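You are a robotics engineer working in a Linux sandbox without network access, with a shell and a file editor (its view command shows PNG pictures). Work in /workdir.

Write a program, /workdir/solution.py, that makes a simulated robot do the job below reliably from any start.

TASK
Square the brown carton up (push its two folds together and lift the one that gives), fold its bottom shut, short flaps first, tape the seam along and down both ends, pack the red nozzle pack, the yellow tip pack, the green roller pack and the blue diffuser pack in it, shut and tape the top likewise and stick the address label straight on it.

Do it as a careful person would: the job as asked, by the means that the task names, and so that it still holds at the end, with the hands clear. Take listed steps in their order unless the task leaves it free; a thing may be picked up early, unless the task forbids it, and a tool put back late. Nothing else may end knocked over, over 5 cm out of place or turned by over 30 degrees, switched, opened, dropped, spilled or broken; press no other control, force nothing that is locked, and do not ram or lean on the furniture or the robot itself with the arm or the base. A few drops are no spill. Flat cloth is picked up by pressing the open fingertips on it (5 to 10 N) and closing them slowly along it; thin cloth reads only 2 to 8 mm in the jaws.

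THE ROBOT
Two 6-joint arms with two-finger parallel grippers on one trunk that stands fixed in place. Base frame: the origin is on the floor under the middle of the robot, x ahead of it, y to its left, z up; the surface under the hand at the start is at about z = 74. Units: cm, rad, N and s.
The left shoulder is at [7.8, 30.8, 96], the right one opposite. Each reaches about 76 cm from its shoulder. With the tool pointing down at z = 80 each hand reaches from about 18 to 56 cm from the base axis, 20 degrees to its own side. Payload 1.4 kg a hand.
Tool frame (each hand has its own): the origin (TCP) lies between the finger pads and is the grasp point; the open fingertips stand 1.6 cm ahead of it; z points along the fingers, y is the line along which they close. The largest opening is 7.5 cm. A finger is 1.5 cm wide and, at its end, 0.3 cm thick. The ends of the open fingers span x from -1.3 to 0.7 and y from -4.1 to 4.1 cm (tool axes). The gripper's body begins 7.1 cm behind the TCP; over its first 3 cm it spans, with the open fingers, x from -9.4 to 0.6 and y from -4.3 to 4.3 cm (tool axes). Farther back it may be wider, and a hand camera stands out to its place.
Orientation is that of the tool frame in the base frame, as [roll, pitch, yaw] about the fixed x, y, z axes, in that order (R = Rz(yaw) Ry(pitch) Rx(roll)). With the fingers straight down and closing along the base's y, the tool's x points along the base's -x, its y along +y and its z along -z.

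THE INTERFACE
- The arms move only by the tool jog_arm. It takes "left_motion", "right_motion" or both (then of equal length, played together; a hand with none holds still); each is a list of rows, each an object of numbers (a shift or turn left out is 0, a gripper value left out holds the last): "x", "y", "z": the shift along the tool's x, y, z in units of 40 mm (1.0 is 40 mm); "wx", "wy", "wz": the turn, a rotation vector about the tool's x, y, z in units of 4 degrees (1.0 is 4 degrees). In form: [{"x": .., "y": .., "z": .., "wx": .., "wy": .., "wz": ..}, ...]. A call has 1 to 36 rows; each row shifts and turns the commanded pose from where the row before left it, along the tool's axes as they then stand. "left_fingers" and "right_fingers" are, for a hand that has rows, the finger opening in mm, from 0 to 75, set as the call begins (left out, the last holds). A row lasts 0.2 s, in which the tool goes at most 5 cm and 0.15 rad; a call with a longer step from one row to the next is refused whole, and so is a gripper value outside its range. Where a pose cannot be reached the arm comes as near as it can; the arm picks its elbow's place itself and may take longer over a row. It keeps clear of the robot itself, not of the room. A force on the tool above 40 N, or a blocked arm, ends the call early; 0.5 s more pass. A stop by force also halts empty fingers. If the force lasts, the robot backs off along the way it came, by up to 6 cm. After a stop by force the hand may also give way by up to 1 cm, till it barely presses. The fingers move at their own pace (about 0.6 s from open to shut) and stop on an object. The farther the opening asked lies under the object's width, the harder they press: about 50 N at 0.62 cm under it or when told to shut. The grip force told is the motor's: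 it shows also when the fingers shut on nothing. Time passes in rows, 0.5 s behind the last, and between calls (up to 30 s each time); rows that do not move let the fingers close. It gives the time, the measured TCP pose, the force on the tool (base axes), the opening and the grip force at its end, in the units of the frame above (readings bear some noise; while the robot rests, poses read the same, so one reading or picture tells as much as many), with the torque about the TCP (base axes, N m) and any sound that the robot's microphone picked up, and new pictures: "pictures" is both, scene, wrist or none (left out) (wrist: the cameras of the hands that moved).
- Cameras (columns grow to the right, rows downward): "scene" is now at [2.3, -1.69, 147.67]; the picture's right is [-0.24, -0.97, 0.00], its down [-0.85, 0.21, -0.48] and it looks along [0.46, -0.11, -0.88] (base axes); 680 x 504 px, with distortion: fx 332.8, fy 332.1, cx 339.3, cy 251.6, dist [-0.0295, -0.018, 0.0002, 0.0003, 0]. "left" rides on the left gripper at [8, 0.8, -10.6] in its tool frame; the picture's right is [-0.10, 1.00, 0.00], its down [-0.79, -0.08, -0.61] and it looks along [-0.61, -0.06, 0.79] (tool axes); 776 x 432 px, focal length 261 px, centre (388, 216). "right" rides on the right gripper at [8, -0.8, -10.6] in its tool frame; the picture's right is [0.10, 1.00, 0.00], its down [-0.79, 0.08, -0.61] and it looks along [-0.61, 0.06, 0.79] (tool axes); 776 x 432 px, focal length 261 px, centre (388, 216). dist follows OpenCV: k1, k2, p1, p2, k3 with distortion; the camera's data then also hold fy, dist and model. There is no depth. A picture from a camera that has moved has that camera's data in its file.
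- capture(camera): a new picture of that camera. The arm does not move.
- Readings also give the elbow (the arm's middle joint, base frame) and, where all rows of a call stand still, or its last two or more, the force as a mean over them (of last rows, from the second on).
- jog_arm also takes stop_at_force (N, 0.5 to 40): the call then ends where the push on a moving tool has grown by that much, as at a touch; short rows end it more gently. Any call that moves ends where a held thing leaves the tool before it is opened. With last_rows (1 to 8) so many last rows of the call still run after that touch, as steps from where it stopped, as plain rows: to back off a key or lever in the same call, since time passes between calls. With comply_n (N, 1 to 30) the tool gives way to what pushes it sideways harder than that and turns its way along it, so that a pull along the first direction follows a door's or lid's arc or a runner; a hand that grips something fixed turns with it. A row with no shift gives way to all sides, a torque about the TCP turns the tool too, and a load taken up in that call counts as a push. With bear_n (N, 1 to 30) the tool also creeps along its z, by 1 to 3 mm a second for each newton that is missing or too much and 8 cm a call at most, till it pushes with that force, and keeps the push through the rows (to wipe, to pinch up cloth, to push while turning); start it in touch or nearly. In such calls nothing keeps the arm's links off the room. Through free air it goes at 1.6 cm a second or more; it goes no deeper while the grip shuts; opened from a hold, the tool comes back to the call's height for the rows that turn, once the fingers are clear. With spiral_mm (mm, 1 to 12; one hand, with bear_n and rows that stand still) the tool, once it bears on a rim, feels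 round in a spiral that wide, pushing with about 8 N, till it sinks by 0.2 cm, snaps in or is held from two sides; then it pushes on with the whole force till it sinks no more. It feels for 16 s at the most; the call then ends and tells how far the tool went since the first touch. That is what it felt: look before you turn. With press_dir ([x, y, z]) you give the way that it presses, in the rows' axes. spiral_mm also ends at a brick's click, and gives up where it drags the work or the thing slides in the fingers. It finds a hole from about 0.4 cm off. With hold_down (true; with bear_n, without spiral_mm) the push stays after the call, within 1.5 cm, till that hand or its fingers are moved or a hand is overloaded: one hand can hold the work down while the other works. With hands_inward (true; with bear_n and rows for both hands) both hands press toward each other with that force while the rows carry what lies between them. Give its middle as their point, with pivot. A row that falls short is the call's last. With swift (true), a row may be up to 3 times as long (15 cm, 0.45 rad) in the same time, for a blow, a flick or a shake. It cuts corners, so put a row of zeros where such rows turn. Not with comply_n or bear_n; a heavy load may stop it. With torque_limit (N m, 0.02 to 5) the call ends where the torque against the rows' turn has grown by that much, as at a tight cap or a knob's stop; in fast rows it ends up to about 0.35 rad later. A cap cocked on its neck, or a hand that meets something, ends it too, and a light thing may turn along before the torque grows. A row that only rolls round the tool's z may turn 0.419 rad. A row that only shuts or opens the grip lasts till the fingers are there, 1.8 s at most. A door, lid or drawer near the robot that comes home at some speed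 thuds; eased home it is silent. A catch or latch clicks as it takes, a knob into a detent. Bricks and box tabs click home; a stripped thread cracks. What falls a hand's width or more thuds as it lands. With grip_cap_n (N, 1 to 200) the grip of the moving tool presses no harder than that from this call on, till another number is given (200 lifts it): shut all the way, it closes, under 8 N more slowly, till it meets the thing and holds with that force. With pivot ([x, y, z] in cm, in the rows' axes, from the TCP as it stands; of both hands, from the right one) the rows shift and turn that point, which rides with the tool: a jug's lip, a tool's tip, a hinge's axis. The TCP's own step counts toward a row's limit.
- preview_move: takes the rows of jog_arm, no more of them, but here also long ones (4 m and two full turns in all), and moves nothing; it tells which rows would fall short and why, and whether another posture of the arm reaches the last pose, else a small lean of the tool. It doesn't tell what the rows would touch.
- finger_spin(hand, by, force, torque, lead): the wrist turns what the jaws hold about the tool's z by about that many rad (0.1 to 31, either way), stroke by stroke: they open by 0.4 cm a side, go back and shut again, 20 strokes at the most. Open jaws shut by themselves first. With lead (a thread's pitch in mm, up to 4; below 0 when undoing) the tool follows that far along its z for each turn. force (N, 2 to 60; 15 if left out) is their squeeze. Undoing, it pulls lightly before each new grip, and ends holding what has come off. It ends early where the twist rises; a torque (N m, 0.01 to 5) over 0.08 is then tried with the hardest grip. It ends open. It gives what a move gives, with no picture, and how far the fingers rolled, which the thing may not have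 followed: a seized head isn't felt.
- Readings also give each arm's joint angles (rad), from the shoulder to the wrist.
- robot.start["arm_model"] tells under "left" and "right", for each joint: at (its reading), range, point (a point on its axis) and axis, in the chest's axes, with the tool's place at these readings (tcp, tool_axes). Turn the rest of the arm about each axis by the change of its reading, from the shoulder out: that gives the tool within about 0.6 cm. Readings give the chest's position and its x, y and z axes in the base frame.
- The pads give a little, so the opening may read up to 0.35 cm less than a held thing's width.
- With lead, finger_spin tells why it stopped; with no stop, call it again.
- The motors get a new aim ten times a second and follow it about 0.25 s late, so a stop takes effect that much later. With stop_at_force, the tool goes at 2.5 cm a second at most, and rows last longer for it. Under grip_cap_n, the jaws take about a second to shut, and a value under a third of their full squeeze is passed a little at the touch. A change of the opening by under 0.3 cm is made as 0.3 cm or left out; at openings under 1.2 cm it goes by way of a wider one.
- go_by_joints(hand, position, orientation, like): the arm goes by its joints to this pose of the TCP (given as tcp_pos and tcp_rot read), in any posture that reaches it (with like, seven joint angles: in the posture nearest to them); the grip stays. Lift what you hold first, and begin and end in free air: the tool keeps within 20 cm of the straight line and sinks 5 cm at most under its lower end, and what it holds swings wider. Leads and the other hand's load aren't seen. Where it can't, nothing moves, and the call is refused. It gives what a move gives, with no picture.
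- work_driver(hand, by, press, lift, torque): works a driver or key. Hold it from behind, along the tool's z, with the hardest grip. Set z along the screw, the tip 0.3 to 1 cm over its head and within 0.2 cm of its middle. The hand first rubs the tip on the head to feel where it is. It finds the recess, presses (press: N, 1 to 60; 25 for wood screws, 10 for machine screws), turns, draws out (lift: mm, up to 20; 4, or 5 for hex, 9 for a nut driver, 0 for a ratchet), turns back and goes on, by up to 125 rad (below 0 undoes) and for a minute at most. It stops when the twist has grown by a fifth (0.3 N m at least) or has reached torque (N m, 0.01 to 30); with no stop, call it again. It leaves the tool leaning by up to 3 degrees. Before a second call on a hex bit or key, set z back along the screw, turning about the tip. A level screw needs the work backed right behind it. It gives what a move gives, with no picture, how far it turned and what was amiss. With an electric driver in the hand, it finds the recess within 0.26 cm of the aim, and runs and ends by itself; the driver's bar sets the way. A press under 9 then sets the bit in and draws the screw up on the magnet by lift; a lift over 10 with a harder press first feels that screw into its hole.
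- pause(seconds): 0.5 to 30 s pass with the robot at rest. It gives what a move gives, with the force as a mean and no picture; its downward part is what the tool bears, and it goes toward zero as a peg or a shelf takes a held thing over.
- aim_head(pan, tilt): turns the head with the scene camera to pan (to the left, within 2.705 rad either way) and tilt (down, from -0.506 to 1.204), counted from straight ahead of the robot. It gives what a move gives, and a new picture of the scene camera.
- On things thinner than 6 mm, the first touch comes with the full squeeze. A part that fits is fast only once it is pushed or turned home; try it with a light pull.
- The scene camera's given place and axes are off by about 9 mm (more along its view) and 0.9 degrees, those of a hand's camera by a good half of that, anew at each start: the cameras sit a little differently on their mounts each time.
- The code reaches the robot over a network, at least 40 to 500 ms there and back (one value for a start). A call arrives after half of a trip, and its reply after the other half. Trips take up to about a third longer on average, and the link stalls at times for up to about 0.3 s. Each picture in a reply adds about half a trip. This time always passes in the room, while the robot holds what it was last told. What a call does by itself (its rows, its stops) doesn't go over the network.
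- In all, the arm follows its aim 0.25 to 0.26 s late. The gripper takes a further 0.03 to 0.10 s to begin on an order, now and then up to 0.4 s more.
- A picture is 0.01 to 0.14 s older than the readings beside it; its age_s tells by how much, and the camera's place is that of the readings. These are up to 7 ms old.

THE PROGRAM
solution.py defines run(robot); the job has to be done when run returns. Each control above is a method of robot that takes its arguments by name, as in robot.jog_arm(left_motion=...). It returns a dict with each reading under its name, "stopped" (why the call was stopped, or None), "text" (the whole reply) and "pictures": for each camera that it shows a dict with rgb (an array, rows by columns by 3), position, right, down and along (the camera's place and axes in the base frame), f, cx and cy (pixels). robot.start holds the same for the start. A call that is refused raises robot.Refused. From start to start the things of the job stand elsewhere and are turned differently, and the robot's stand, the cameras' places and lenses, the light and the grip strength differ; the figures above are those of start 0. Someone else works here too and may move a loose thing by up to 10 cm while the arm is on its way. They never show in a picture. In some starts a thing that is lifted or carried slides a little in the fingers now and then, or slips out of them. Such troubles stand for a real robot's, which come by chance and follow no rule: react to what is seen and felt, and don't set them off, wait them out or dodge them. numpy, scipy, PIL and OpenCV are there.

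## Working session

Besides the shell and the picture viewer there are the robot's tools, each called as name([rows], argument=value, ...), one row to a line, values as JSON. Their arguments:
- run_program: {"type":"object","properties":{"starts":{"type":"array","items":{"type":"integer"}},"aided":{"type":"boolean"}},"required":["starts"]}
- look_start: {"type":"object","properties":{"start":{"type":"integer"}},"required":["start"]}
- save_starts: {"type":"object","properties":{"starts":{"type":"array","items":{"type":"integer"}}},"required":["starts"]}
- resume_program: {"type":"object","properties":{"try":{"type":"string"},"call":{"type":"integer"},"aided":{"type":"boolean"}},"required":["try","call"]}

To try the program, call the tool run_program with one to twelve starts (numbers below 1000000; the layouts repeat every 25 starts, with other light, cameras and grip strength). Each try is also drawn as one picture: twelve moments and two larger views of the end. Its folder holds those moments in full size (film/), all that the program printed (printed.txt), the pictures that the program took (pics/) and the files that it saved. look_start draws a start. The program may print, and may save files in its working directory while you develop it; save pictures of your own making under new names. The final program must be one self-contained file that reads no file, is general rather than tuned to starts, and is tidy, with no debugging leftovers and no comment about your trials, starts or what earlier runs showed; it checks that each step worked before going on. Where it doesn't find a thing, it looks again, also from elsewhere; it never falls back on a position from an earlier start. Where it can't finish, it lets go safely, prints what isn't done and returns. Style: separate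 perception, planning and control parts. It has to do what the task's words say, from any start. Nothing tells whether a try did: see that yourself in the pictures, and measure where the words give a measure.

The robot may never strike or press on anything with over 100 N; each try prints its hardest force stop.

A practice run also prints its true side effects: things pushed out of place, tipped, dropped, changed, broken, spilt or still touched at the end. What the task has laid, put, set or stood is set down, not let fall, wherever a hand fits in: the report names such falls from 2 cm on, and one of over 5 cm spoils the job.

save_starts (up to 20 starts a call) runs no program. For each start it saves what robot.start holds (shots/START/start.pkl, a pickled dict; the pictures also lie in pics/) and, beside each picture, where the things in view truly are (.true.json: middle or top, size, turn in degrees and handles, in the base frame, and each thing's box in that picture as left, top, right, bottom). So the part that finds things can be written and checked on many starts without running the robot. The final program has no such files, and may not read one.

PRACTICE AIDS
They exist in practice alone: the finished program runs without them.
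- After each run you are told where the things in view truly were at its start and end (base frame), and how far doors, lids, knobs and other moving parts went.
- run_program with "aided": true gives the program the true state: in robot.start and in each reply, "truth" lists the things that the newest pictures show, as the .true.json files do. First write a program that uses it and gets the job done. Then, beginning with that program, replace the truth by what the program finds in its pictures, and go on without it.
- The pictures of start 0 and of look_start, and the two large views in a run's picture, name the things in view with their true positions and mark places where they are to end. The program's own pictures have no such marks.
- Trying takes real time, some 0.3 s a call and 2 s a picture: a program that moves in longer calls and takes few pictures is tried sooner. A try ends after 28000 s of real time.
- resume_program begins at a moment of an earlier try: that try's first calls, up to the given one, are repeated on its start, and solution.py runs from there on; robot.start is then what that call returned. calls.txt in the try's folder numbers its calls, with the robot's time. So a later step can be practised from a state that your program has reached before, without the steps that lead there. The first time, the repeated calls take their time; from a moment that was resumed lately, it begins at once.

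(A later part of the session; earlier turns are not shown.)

```bash
cd /workdir && wc -l src/*.py && cat src/e_job.py
```

```text
   300 src/a_geometry.py
   444 src/b_perception.py
   127 src/c_planning.py
   467 src/c_poses.py
   169 src/d_control.py
   661 src/e_job.py
  2168 total


class Roller:
    """Leads the roller of the gun in the right hand round the box; places are in the box's frame."""

    def __init__(self, arms, box):
        self.arms, self.box = arms, box
        self.roller, self.drift = GUN_ROLLER.copy(), np.zeros(3)

    def gun(self):
        p, R = self.arms.pose("right")
        R = R @ GUN_GRASP.R.T
        return Pose(p + R @ (self.roller - GUN_ROLLER - GUN_GRASP.p), R)

    def place(self):
        return self.box.R.T @ (spot(self.gun(), *GUN_ROLLER) - self.box.p)

    def correct(self, offset):
        """Takes note that the roller truly lies that far from where it was thought to be."""
        self.roller = self.roller + self.gun().R.T @ self.box.R @ offset

    def go(self, along, height, lean, force=(0.0, 0.0), learn=(0.6, 0.0, 0.0)):
        goal = vec(0.0, along, height)
        self.arms.move({"right": taping_pose(self.box, goal + self.drift, lean, self.roller, force)}, step=0.7, turn=4.0)
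        self.drift = np.clip(self.drift + vec(*learn) * (goal - self.place()), -3.0, 3.0)


class Job:
    """The steps of the job. Each starts from what is seen, checks its outcome and may be tried again."""

    def __init__(self, robot):
        self.arms = Arms(robot)
        self.eyes = Eyes(robot, self.arms)
        self.bench = Bench()
        self.station = self.gun_home = self.gun_rest = self.held = None
        self.squeeze = LIGHT_SQUEEZE

    # --- Looking, and getting over trouble ---

    def park(self, *sides):
        self.arms.travel({side: PARKED[side] for side in sides or SIDES}, self.bench.blocks())

    def look_round(self):
        self.park()
        self.eyes.calibrate()
        bench, view = self.bench, self.eyes.scene()
        bench.table = find_table(view)
        bench.leaflet = [solid for solid in [find_leaflet(view, bench.table)] if solid]
        self.see_things(PACKS)
        found = self.eyes.find({"carton": lambda view: find_flat_carton(view, bench.table)})
        bench.carton = on_table(*expect(found, "the flat carton is not found")["carton"])
        self.gun_home = bench.gun

    def see_things(self, packs):
        """Finds the gun, the label and some packs; the hands are parked."""
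        bench = self.bench
        found = self.eyes.find({"tape gun": lambda view: find_gun(view, bench.table), "label": lambda view: find_label(view, bench.table)})
        for name in ("tape gun", "label"):
            expect(name in found or bench.carton, f"the {name} is not found")
        bench.gun = on_table(*found["tape gun"]) if "tape gun" in found else bench.gun
        bench.label = on_table(*found["label"]) if "label" in found else bench.label
        taken = gun_blocks(bench.gun) + ([bench.solid()] if bench.carton and bench.form is not FLAT else [])
        found = self.eyes.find({name: functools.partial(find_pack, name=name, table=bench.table, taken=taken) for name in packs}) if packs else {}
        bench.packs.update({name: on_table(*values) for name, values in found.items()})
        for name in packs:
            expect(name in bench.packs, f"the {name} pack is not found")
        return found

    def see_carton(self, form=None, near=None):
        """Finds the carton in a form. Returns the further values of that form."""
        bench = self.bench
        bench.form, bench.carton = form or bench.form, near or bench.carton
        found = self.eyes.find({"carton": lambda view: find_carton(view, bench.table, bench.form, bench.carton)})
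        values = expect(found, "the carton is not seen as it should be")["carton"]
        bench.carton = on_table(*values[:3])
        return values[3:]

    def approach(self, goals, fingers=None):
        """Brings the hands up to the carton, and makes sure that it has stayed where it was."""
        before = self.bench.carton
        self.arms.travel(goals, self.bench.blocks(), keep=2.0)
        self.arms.settle(goals, fingers)
        self.see_carton()
        expect(alike(before, self.bench.carton, 1.5, 6.0), "the carton has moved")
        self.bench.carton = before

    def free_hands(self, tries=3):
        """Takes the pressure off, sets down what is held and parks the hands."""
        arms = self.arms
        try:
            if self.gun_rest and arms.opening("right") < 1.5 or self.held and arms.opening(self.held[0]) < 2.5:
                self.gun_rest = self.held = None
                arms.load = {side: np.zeros((0, 4)) for side in SIDES}
            arms.move({"left": arms.pose("left"), "right": carrying(arms.pose("right")) if self.gun_rest else arms.pose("right")})
            for side in SIDES:
                if not len(arms.load[side]) and 0.6 < arms.opening(side) < 6.5:
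                    arms.grip(side, arms.opening(side) + 1.0)
            if self.gun_rest:
                self.park("left")
                self.put_gun()
            if self.held:
                self.put_pack(self.held[-1])
            self.park()
        except Trouble:
            if tries == 1:
                raise
            self.free_hands(tries - 1)

    def attempt(self, step, *arguments, tries=4):
        """Runs a step; after trouble the hands come away and everything is looked at afresh for another try."""
        for left in range(tries, 0, -1):
            try:
                return step(*arguments)
            except Trouble:
                if left == 1:
                    raise
            self.free_hands()
            self.see_things(list(self.bench.packs))
            self.see_carton()

    # --- Loose things on the table ---

    def drag(self, frames, presses, force):
        """Drags a flat thing along its frames and a little beyond, for what the fingertips lag; they are over it."""
        arms = self.arms
        frames = frames + [between(frames[0], frames[-1], 1 + 1.0 / max(norm(frames[-1].p - frames[0].p), 4.0))]

        def hands(frame, before, offsets):
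            poses = {}
            for side, press in presses.items():
                way = spot(frame, *press.point) - spot(before, *press.point)
                poses[side] = press_pose(side, shifted(frame, offsets[side]), press, 0.0, force * (0.35 * way / (norm(way) + 0.1) - UP))
            return poses

        arms.move(hands(frames[0], frames[0], dict.fromkeys(presses, np.zeros(3))))
        felt = {side: arms.point(side, finger_edge(-press.camera)) - spot(frames[0], *press.point) for side, press in presses.items()}
        arms.move(together([hands(frame, before, felt) for before, frame in zip(frames, frames[1:])]), step=1.3)
        arms.move({side: [arms.pose(side), shifted(arms.pose(side), UP * 4.0)] for side in presses}, step=1.5)

    def see_pack_below(self, side, name):
        pack = self.bench.packs[name]
        fit = find_pack_below(self.eyes.hand(side), name, pack)
        seen = on_table(*fit.values)
        expect(fit.misfit < 0.3 and alike(seen, pack, 2.5, 20.0), f"the {name} pack has moved")
        return seen

    def take_pack(self, side, name, pick):
        arms, bench = self.arms, self.bench
        pack, (length, width, _) = bench.packs[name], PACKS[name]
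        over = pick_pose(pack, pick, HOVER)
        arms.travel({other(side): PARKED[other(side)], side: over}, bench.blocks())
        arms.settle({side: over}, {side: FULL_OPENING})
        seen = self.see_pack_below(side, name)
        arms.move({side: [arms.lagging(side, pick_pose(seen, pick, height)) for height in (HOVER - 0.5, 0.0)]}, step=1.2)
        if arms.pose(side).p[2] > TABLE + GRIP_HEIGHT + 0.5:
            arms.move({side: shifted(arms.aim[side], UP * (TABLE + GRIP_HEIGHT - arms.pose(side).p[2]))})
        if arms.pose(side).p[2] < TABLE + GRIP_HEIGHT + 1.0:
            arms.grip(side, 0.0, 20.0)
        if abs(arms.opening(side) - width) > 0.6:
            arms.let_go(side, FULL_OPENING)
            arms.move({side: shifted(arms.aim[side], UP * (HOVER + 1.0))}, step=1.5)
            raise Trouble(f"the {name} pack is not in the jaws")
        body = [spot(pack, end * (length - width) / 2, 0, width / 2) for end in (-1, 1)]
        arms.load[side] = np.array([np.r_[over.R.T @ (point - pick_pose(pack, pick).p), width / 2] for point in body])
        self.held = side, name, pick, pack
        arms.move({side: shifted(arms.aim[side], UP * HOVER)}, step=1.5)

    def put_pack(self, place):
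        arms, bench = self.arms, self.bench
        side, name, pick, _ = self.held
        over = pick_pose(place, pick, HOVER)
        arms.travel({side: over}, bench.blocks(name), keep=1.5)
        arms.move({side: [arms.lagging(side, pick_pose(place, pick, height)) for height in (1.0, -0.5)]})
        bench.packs[name], self.held = place, None
        arms.let_go(side, min(PACKS[name][1] + 2.0, FULL_OPENING))
        arms.move({side: shifted(arms.aim[side], UP * (HOVER + 0.5))}, step=1.8)

    def clear_away(self, needed):
        """Moves the packs out of the room that is needed, to where the left hand can take them later."""
        bench = self.bench
        standing = [box_block(self.station, BOTTOM_UP)]

        def in_the_way(name):
            pack = bench.packs[name]
            return (gap_between(block_on(pack, PACKS[name]), needed) < -1.0
                    or not plan_pick(name, pack, bench.blocks(name, "carton", *waiting(name)) + standing))

        def waiting(name):
            return list(PACKS)[:list(PACKS).index(name)]

        for _ in range(12):
            names = sorted(filter(in_the_way, bench.packs), key=lambda name: norm(bench.packs[name].p - SHOULDER["left"]))
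            if not names:
                return
            moves = ((side, name, plan_set_aside(side, name, bench.packs[name], bench.blocks(name), room, bench.table, standing if room else []))
                     for side, room in (("left", needed), ("right", needed), ("right", [])) for name in names)
            move = next((move for move in moves if move[2]), None)
            if move:
                side, name, (pick, place) = move
                self.take_pack(side, name, pick)
                self.put_pack(place)
                continue
            pulls = ((name, plan_pull(name, bench.packs[name], bench.blocks(name, *nudged), bench.table))
                     for nudged in ((), ("carton",)) for name in names[::-1])
            name, (frames, presses) = expect(next((pull for pull in pulls if pull[1]), None), "a pack can be neither taken nor pulled")
            self.pull_pack(name, frames, presses)
        raise Trouble("the packs do not get out of the way")

    def pull_pack(self, name, frames, presses):
        (side, press), = presses.items()
        over = press_pose(side, frames[0], press, 3.0)
        self.arms.travel({other(side): PARKED[other(side)], side: over}, self.bench.blocks(), keep=2.0)
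        self.arms.settle({side: over})
        offset = self.see_pack_below(side, name).p - frames[0].p
        self.drag([shifted(frame, offset) for frame in frames], presses, 4.0)
        self.bench.packs[name] = frames[-1]
        self.park()
        self.see_things([name])
        self.see_carton()

    # --- Squaring the carton up ---

    def square_up(self):
        bench = self.bench
        self.station = self.station or expect(plan_station(bench.fixtures(), bench.table), "there is no room to work in")
        for bother in (0.06, 0.1, 0.14, 0.2, 0.3, 0.4):
            if bench.form is not FLAT:
                break
            place = plan_squaring_place(bench.carton, self.station, bench.blocks("carton", *PACKS), bench.table, bother)
            stays = expect(place, "there is no room to square the carton") is bench.carton
            self.clear_away(room_needed(self.station) + [flat_block(frame) for frame in sweep(bench.carton, place)]
                            + [block_on(place, (14.0, 21.0, 10.0), x=-2.0, y=FOLD_BRACED + 9.5)])
            if stays:
                self.open_out()
            else:
                frames, presses = expect(plan_drag(bench.carton, place, bench.blocks("carton"), bench.table), "the carton cannot be dragged")
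                self.approach({side: press_pose(side, frames[0], press, 3.5) for side, press in presses.items()})
                self.drag(frames, presses, 7.0)
                self.see_carton(near=frames[-1])
        expect(bench.form is not FLAT, "the carton stays flat")
        if self.see_tube() < 80.0:
            self.bend_again()
            expect(self.see_tube() > 77.0, "the carton does not stay square")

    def see_tube(self):
        """Finds the carton anywhere between flat and square. Returns the angle of its short walls."""
        lean, = self.see_carton()
        self.bench.form = tube_form(lean) if lean > 15.0 else FLAT
        return lean

    def open_out(self):
        """Pushes the two folds of the flat carton together and lifts the one that gives."""
        arms, carton = self.arms, self.bench.carton
        along = carton.R @ LEFT

        def hands(gap, left_height, right_height):
            return {"left": bracing_pose(carton, spot(carton, -0.5, FOLD_BRACED + gap[0], left_height)),
                    "right": fork_pose(carton, spot(carton, -0.5, FOLD_GIVING - gap[1], right_height))}

        def tips():
            return arms.point("left", BRACING_TIP), arms.point("right", FORK_TIP)

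        self.approach(hands((2.3, 3.0), 2.5, 2.5), {"right": FORK_OPENING})
        arms.move(hands((2.3, 3.0), -1.3, -1.3), step=0.5)
        left_floor, right_floor = (tip[2] - TABLE for tip in tips())
        arms.move(together([hands((2.3, 3.0), left_floor + 0.4, right_floor + 0.3), hands((-0.2, -0.7), left_floor + 0.2, right_floor + 0.1)]), step=0.7)
        braced, giving = (vec(*tip[:2], TABLE + floor) for tip, floor in zip(tips(), (left_floor, right_floor)))
        for steps in (((4, 0.0), (7, 1.5), (10, 3.0)), ((13, 4.0), (15, 5.5), (15, 7.0)), ((19, 7.0),)):
            arms.move(together([{"left": bracing_pose(carton, braced, 0, -along * 0.7 * force - UP * 7.0),
                                 "right": fork_pose(carton, giving + UP * lift, along * force - UP * (force * lift / 37 if lift else 2.0))}
                                for force, lift in steps]), step=0.6, turn=2.0)
            closer = (braced - giving - tips()[0] + tips()[1]) @ along
            if closer > 1.6:
                break
        self.bench.form = tube_form(40.0)
        expect(closer > 1.6 and tips()[1][2] > giving[2] + 2.5, "the fold does not give")
        self.bend_over(carton, braced, giving, 40)

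    def bend_again(self):
        arms, carton, (lean,) = self.arms, self.bench.carton, self.bench.form.more
        braced, giving = spot(carton, -0.5, FOLD_BRACED + 0.3, 0.3), spot(carton, -0.5, FOLD_GIVING - 0.3, 0.0)
        self.approach({"left": bracing_pose(carton, braced + carton.R @ vec(0, 2.5, 1.5), lean),
                       "right": fork_pose(carton, giving + carton.R @ (fold_arc(lean) - LEFT * 3.5))}, {"right": FORK_OPENING})
< truncated lines 292-392 >
... given
            lag = tip + given - felt(side)
            drift = np.clip(drift + 0.7 * lag * vec(1, 1, 1 - flat), -3.0, 3.0)
        folded = norm(lag[:2]) < 1.8 and -1.9 < lag[2] < 1.3
        arms.pause((6.0 if flat else 14.0) if folded else 0.5)
        steps = [(angle, 0.0) for angle in np.arange(flap.end - 18, 30, -20)] + [(20, 2.5)]
        back = [flap_poses(shifted(box, box.R @ given), flap, top, *step) for step in steps]
        arms.move({side: [poses[side] for poses in back], other(side): back[-1][other(side)]}, step=1.6, turn=5.0)
        self.see_carton(standing_form(top, number + folded))
        expect(folded, f"the {flap.name} flap is not folded")

    def fold(self, top):
        for number in range(len(FLAPS)):
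            self.attempt(self.fold_flap, number, top)

    # --- The tape ---

    def see_gun(self):
        found = self.eyes.find({"gun": lambda view: find_gun(view, self.bench.table)})
        self.bench.gun = on_table(*expect(found, "the tape gun is not found")["gun"])

    def reach_for_gun(self, over, opening):
        """Brings the open right hand over the gun, and makes sure that the gun has stayed where it was."""
        bench = self.bench
        self.arms.travel({"left": PARKED["left"], "right": over}, bench.blocks())
        self.arms.settle({"right": over}, {"right": opening})
        view = self.eyes.scene()
        fit = fit_outline(view, view.evidence("gun"), gun_shape, [(*bench.gun.p[:2], yaw_of(bench.gun.R))], (0.5, 0.5, 3.0))
        expect(fit.misfit < 0.25 and alike(on_table(*fit.values), bench.gun, 2.0, 15.0), "the tape gun has moved")

    def tow_gun(self, frames, tow):
        arms = self.arms
        self.reach_for_gun(towing_pose(frames[0], tow, HOVER), 6.0)
        arms.move({"right": arms.lagging("right", towing_pose(frames[0], tow))}, step=1.2)
        arms.grip("right", 0.0)
        held = abs(arms.opening("right") - 2.6) < 0.8
        if held:
            arms.move({"right": [towing_pose(frame, tow) for frame in frames]}, step=1.0)
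            arms.settle({"right": towing_pose(frames[-1], tow)}, tolerance=0.5)
            self.bench.gun = frames[-1]
        arms.move({"right": arms.pose("right")})
        arms.grip("right", 5.0)
        arms.move({"right": shifted(arms.aim["right"], UP * HOVER)}, step=1.6)
        expect(held, "the gun's handle is not in the jaws")
        self.park()
        self.see_gun()

    def take_gun(self):
        arms, bench = self.arms, self.bench
        for _ in range(3):
            if gun_fitness(bench.gun, bench.blocks("gun")) < 0.02:
                self.tow_gun(*expect(plan_tow_ready(bench.gun, bench.blocks("gun"), bench.table), "the tape gun is out of reach"))
        self.reach_for_gun(gun_grasp_pose(bench.gun, 7.0), 6.0)
        arms.move({"right": arms.lagging("right", gun_grasp_pose(bench.gun))}, step=1.4)
        arms.grip("right", 0.0)
        if abs(arms.opening("right") - 2.6) > 0.6:
            arms.grip("right", 6.0)
            arms.move({"right": gun_grasp_pose(bench.gun, 7.0)}, step=1.5)
            raise Trouble("the gun's handle is not in the jaws")
        self.gun_rest, bench.gun, arms.load["right"] = bench.gun, None, GUN_IN_HAND
        arms.move({"right": carrying(gun_grasp_pose(self.gun_rest, 8.0))}, step=1.3)

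    def put_gun(self):
        arms = self.arms
        high, low, down = (carrying(gun_grasp_pose(self.gun_rest, height)) for height in (8.0, 2.5, 0.0))
        arms.travel({"right": high}, self.bench.blocks())
        arms.move({"right": low}, step=1.5)
        arms.move({"right": [down, gun_grasp_pose(self.gun_rest, -0.3)]}, step=0.5)
        self.bench.gun, self.gun_rest = self.gun_rest, None
        arms.let_go("right", 6.0)
        arms.move({"right": shifted(arms.aim["right"], UP * 7.0)}, step=2.0)

    def lift_left_hand(self):
        self.arms.move({"left": [self.arms.pose("left"), shifted(self.arms.pose("left"), vec(0, 2.0, 4.5))]}, step=1.3)

    def see_shut_box(self, top):
        """The box with its flaps down, as a view and a frame; the frame stays as it was if the box is not clearly seen."""
        view, bench = self.eyes.scene(), self.bench
        fit = find_carton(view, bench.table, shut_form(top), bench.carton)
        if trusted(fit) and alike(on_table(*fit.values), bench.carton, 5.0, 15.0):
            bench.carton = on_table(*fit.values)
        return view, bench.carton

    def tape(self, top):
        arms, bench = self.arms, self.bench
        self.shift_box(expect(plan_taping_place(self.station, top, bench.fixtures(), bench.table), "there is no room to tape in"))
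        self.take_gun()
        self.see_carton()
        roller = Roller(arms, bench.carton)
        along, height, lean = LINING_UP
        arms.travel({"right": taping_pose(roller.box, (0, along, top + height), lean, force=(0, 0))}, bench.blocks())
        roller.go(along, top + height, lean, learn=(0.7, 0.7, 0.7))
        fit = find_roller(self.eyes.scene(), roller.gun())
        expect(fit.seen > 0.5 and norm(fit.values[:2]) < 4.0, "the gun does not sit right in the hand")
        roller.correct(roller.box.R.T @ vec(*fit.values[:2], 0))
        self.hold_flaps(top)
        roller.box = self.see_shut_box(top)[1]
        self.tape_first_end(roller, top)
        self.tape_seam(roller, top)
        unbroken = self.tape_second_end(roller, top)
        self.lift_left_hand()
        self.park("left")
        self.put_gun()
        self.park()
        seam, end = taped_share(*self.see_shut_box(top), top)
        expect(unbroken and seam > 0.8 and end >= 2.0, "the tape does not cover the seam and the ends")
        bench.form = shut_form(top)

    def hold_flaps(self, top):
        """Presses both long flaps down with the open left hand."""
        arms, box, hinge = self.arms, self.bench.carton, top + FLAPS[-1].rise
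        self.approach({"left": straddle_pose(box, hinge + 9.0)}, {"left": FULL_OPENING})
        arms.move({"left": arms.lagging("left", straddle_pose(box, hinge + 4.5))})
        for height, force in ((3.0, 6.0), (1.5, 14.0), (0.3, 20.0)):
            arms.move({"left": straddle_pose(box, hinge + height, force)}, step=0.8)
        expect(arms.point("left")[2] < TABLE + hinge + 1.8, "the long flaps do not go down")
        arms.grip("left", 4.0)

    def tape_first_end(self, roller, top):
        """Sets the tape on the far end and rolls it up over the edge; where it is not heard to unwind, the roller is set anew."""
        low = top - 5.5
        for aside in (0.0, 1.2, -2.4):
            roller.correct(AHEAD * aside)
            for _ in range(2):
                roller.go(-WALL - 2.0, low, -10, learn=(0.7, 0.6, 0.6))
            self.arms.heard = ""
            for _ in range(2):
                roller.go(-WALL, low, -10, (5.0, 0.0))
                roller.correct(LEFT * (-WALL - roller.place()[1]))
            for height in (top - 3.0, top - 0.7):
                roller.go(-WALL, height, -10, (4.0, 0.0))
            if "rip" in self.arms.heard:
                break
            roller.go(-WALL - 2.0, height, -10)
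        expect("rip" in self.arms.heard, "the tape does not stick to the far end")
        self.arms.heard = ""
        for height in np.arange(top, top + 3.0, 0.4):
            roller.go(-WALL, height, -10, (3.5, 0.0))
            if roller.place()[1] > -WALL + 0.9:
                break
        roller.drift[1:] = 0.0

    def tape_seam(self, roller, top):
        arms, bench = self.arms, self.bench
        blocks = bench.blocks("carton") + [box_block(roller.box, top)]

        def roll(*steps):
            """Rolls on, and then looks how far the roller is off the seam."""
            for along, lean in steps:
                roller.go(along, top + ROLLER_RADIUS, lean, (0.0, -6.0))
                roller.correct(UP * 0.7 * (top + ROLLER_RADIUS - roller.place()[2]))
            fit = find_roller_end(self.eyes.scene(), roller.box, roller.place())
            if fit.seen > 0.3 and fit.misfit < 0.12:
                roller.correct(AHEAD * 0.8 * fit.values[0])

        roll((-10.0, -10), (-8.0, -7))
        roll((-6.0, -4), (-4.0, 0))
        self.lift_left_hand()
        arms.travel({"left": Pose(vec(42.0, 38.0, 98.0), pointing(55, -70))}, bench.blocks())
        roll((-2.0, 7))
        roll((0.0, 15), (1.8, 24))
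        roll((4.0, 35), (6.0, 44), (7.5, 52))
        pose = expect(plan_hold_down(roller.box, top, bench.fixtures()), "the box cannot be held down")
        arms.travel({"left": shifted(pose, UP * 3.0)}, blocks, keep=2.0)
        for force in (7.5, 15.0):
            arms.move({"left": bearing("left", pose, (spot(pose, *TIP), -UP * force))})
        roll((9.3, 52), (10.7, 52))

    def tape_second_end(self, roller, top):
        """Rolls the tape down the near end and tips the gun till its blade cuts. Returns whether the strip was whole till then."""
        for along in np.arange(11.8, 16.0, 0.5):
            roller.go(along, top + ROLLER_RADIUS, 52, (0.0, -5.0))
            if roller.place()[2] < top + 0.3:
                break
        roller.go(max(roller.place()[1], WALL), top - 2.6, 52, (-1.0, 0.0), learn=(0.6, 0.0, 0.6))
        roller.go(WALL, top - 3.0, 52, (-5.0, 0.0))
        roller.correct(LEFT * (WALL - roller.place()[1]))
        for height in (top - 4.8, top - 6.5):
            roller.go(WALL, height, 52, (-5.0, 0.0))
        unbroken, self.arms.heard = "snap" not in self.arms.heard, ""
        for lean in (42, 34, 27, 20, 14):
            roller.go(WALL, top - 6.5, lean, (-4.0, 0.0))
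            if "snap" in self.arms.heard:
                break
        roller.go(WALL + 3.5, top - 5.5, lean)
        return unbroken

    def return_gun(self):
        bench = self.bench
        for _ in range(3):
            if alike(bench.gun, self.gun_home, 2.0, 12.0):
                return
            frames, tow = expect(plan_tow_home(bench.gun, self.gun_home, bench.blocks("gun"), bench.table), "the gun cannot be put back")
            if alike(bench.gun, frames[-1], 1.2, 5.0):
                break
            self.tow_gun(frames, tow)
        expect(alike(bench.gun, self.gun_home, 4.5, 27.0), "the gun is not back in its place")

    # --- Packing and labelling ---

    def pack(self, name):
        arms, bench = self.arms, self.bench
        self.shift_box(self.station, 2.5, 8.0)
        self.take_pack("left", name, expect(plan_pick(name, bench.packs[name], bench.blocks(name)), f"the {name} pack cannot be taken"))
        way = packing_way(bench.carton, SLOTS[name])
        arms.travel({"left": way[0]}, bench.blocks(name), keep=1.5)
        arms.settle({"left": way[0]})
        del bench.packs[name]
        self.held = None
        try:
            arms.move({"left": way[1:-1]}, step=1.3, turn=4.0)
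            arms.move({"left": arms.lagging("left", shifted(way[-1], -UP * 0.4))}, step=0.8)
        finally:
            arms.let_go("left", arms.opening("left") + 0.9)
            arms.move({"left": way[-2::-1]}, step=1.7, turn=5.0)

    def stick_label(self):
        arms, bench = self.arms, self.bench
        for _ in range(3):
            place, pinch = expect(plan_label(bench.label, bench.carton, bench.fixtures(), bench.table), "the label cannot be reached")
            if place is bench.carton:
                break
            self.shift_box(place)
        label, box = bench.label, bench.carton
        arms.travel({"right": PARKED["right"], "left": label_pose(label, pinch, -2.5)}, bench.blocks(), keep=2.0)
        arms.settle({"left": label_pose(label, pinch, -2.5)}, {"left": 3.0})
        fit = find_label(self.eyes.scene(), bench.table)
        expect(not trusted(fit) or alike(on_table(*fit.values), label, 1.5, 10.0), "the label has moved")
        arms.move({"left": arms.lagging("left", label_pose(label, pinch, LABEL_OVERLAP))}, step=0.8)
        arms.settle({"left": label_pose(label, pinch, LABEL_OVERLAP)})
        arms.grip("left", 0.0)
        arms.move({"left": [label_pose(label, pinch, LABEL_OVERLAP - back, up) for back, up in ((1.6, 1.0), (4.6, 2.5), (7.0, 4.0), (7.8, 7.0))]}, step=0.8)
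        arms.travel({"left": laying_pose(box, pinch, 0.0, 7.0)}, bench.blocks("carton") + [box_block(box, UPRIGHT + 4.0)], keep=2.0, shut=False)
        for back, height in ((-0.6, 5.0), (-0.3, 3.0), (0.0, 1.2)):
            arms.move({"left": arms.lagging("left", laying_pose(box, pinch, back, height))}, step=0.8)
        dab = plan_dab(box, bench.fixtures())
        arms.travel({"right": dab(0, -3.0, 3.0)}, bench.blocks(), keep=2.0)
        arms.move({"right": dab(0, -3.0, 0.0, 6.0)}, step=0.8)
        arms.move({"left": laying_pose(box, pinch, 0.0, 1.4)}, fingers={"left": 1.5}, wait=3)
        arms.move({"left": [laying_pose(box, pinch, 2.4, 1.6), laying_pose(box, pinch, 7.0, 3.0)]}, step=0.8)
        self.park("left")
        for across, along in ((0, 0.5), (-2.2, 4.0), (2.2, 4.0), (2.2, -4.0), (-2.2, -4.0)):
            arms.move({"right": [shifted(arms.pose("right"), UP * 1.5), dab(across, along, 1.5), dab(across, along, 0.0, 5.0)]}, step=1.0)
        arms.move({"right": shifted(arms.pose("right"), UP * 4.0)}, step=1.5)
        self.park()
        self.see_carton()
        fit = find_stuck_label(self.eyes.scene(), bench.carton)
        expect(trusted(fit) and abs(wrap(fit.values[2] - yaw_of(bench.carton.R), 90)) < 8.0, "the label is not seen straight on the box")

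    def steps(self):
        """The job's steps in their order: what each is called, and what it does."""
        attempt = self.attempt
        return [("finding the things", self.look_round),
                ("squaring the carton up", lambda: attempt(self.square_up, tries=6)),
                ("standing it bottom up", lambda: attempt(self.stand_bottom_up)),
                ("folding its bottom shut", lambda: self.fold(BOTTOM_UP)),
                ("taping its bottom", lambda: attempt(self.tape, BOTTOM_UP)),
                ("laying it over", lambda: attempt(self.lay_over)),
                ("standing it upright", lambda: attempt(self.stand_upright)),
                *[(f"packing the {name} pack", functools.partial(attempt, self.pack, name)) for name in PACKS],
                ("folding its top shut", lambda: self.fold(UPRIGHT)),
                ("taping its top", lambda: attempt(self.tape, UPRIGHT)),
                ("putting the tape gun back", lambda: attempt(self.return_gun)),
                ("sticking the label on", lambda: attempt(self.stick_label, tries=2))]


def run(robot):
    job = Job(robot)
    steps = job.steps()
    for number, (_, step) in enumerate(steps):
        try:
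            step()
        except Trouble as trouble:
            print(f"Stopped because {trouble}. Not done: {', '.join(name for name, _ in steps[number:])}.")
            with contextlib.suppress(Trouble):
                job.free_hands()
            return
    print("The carton is packed, taped and labelled.")
```

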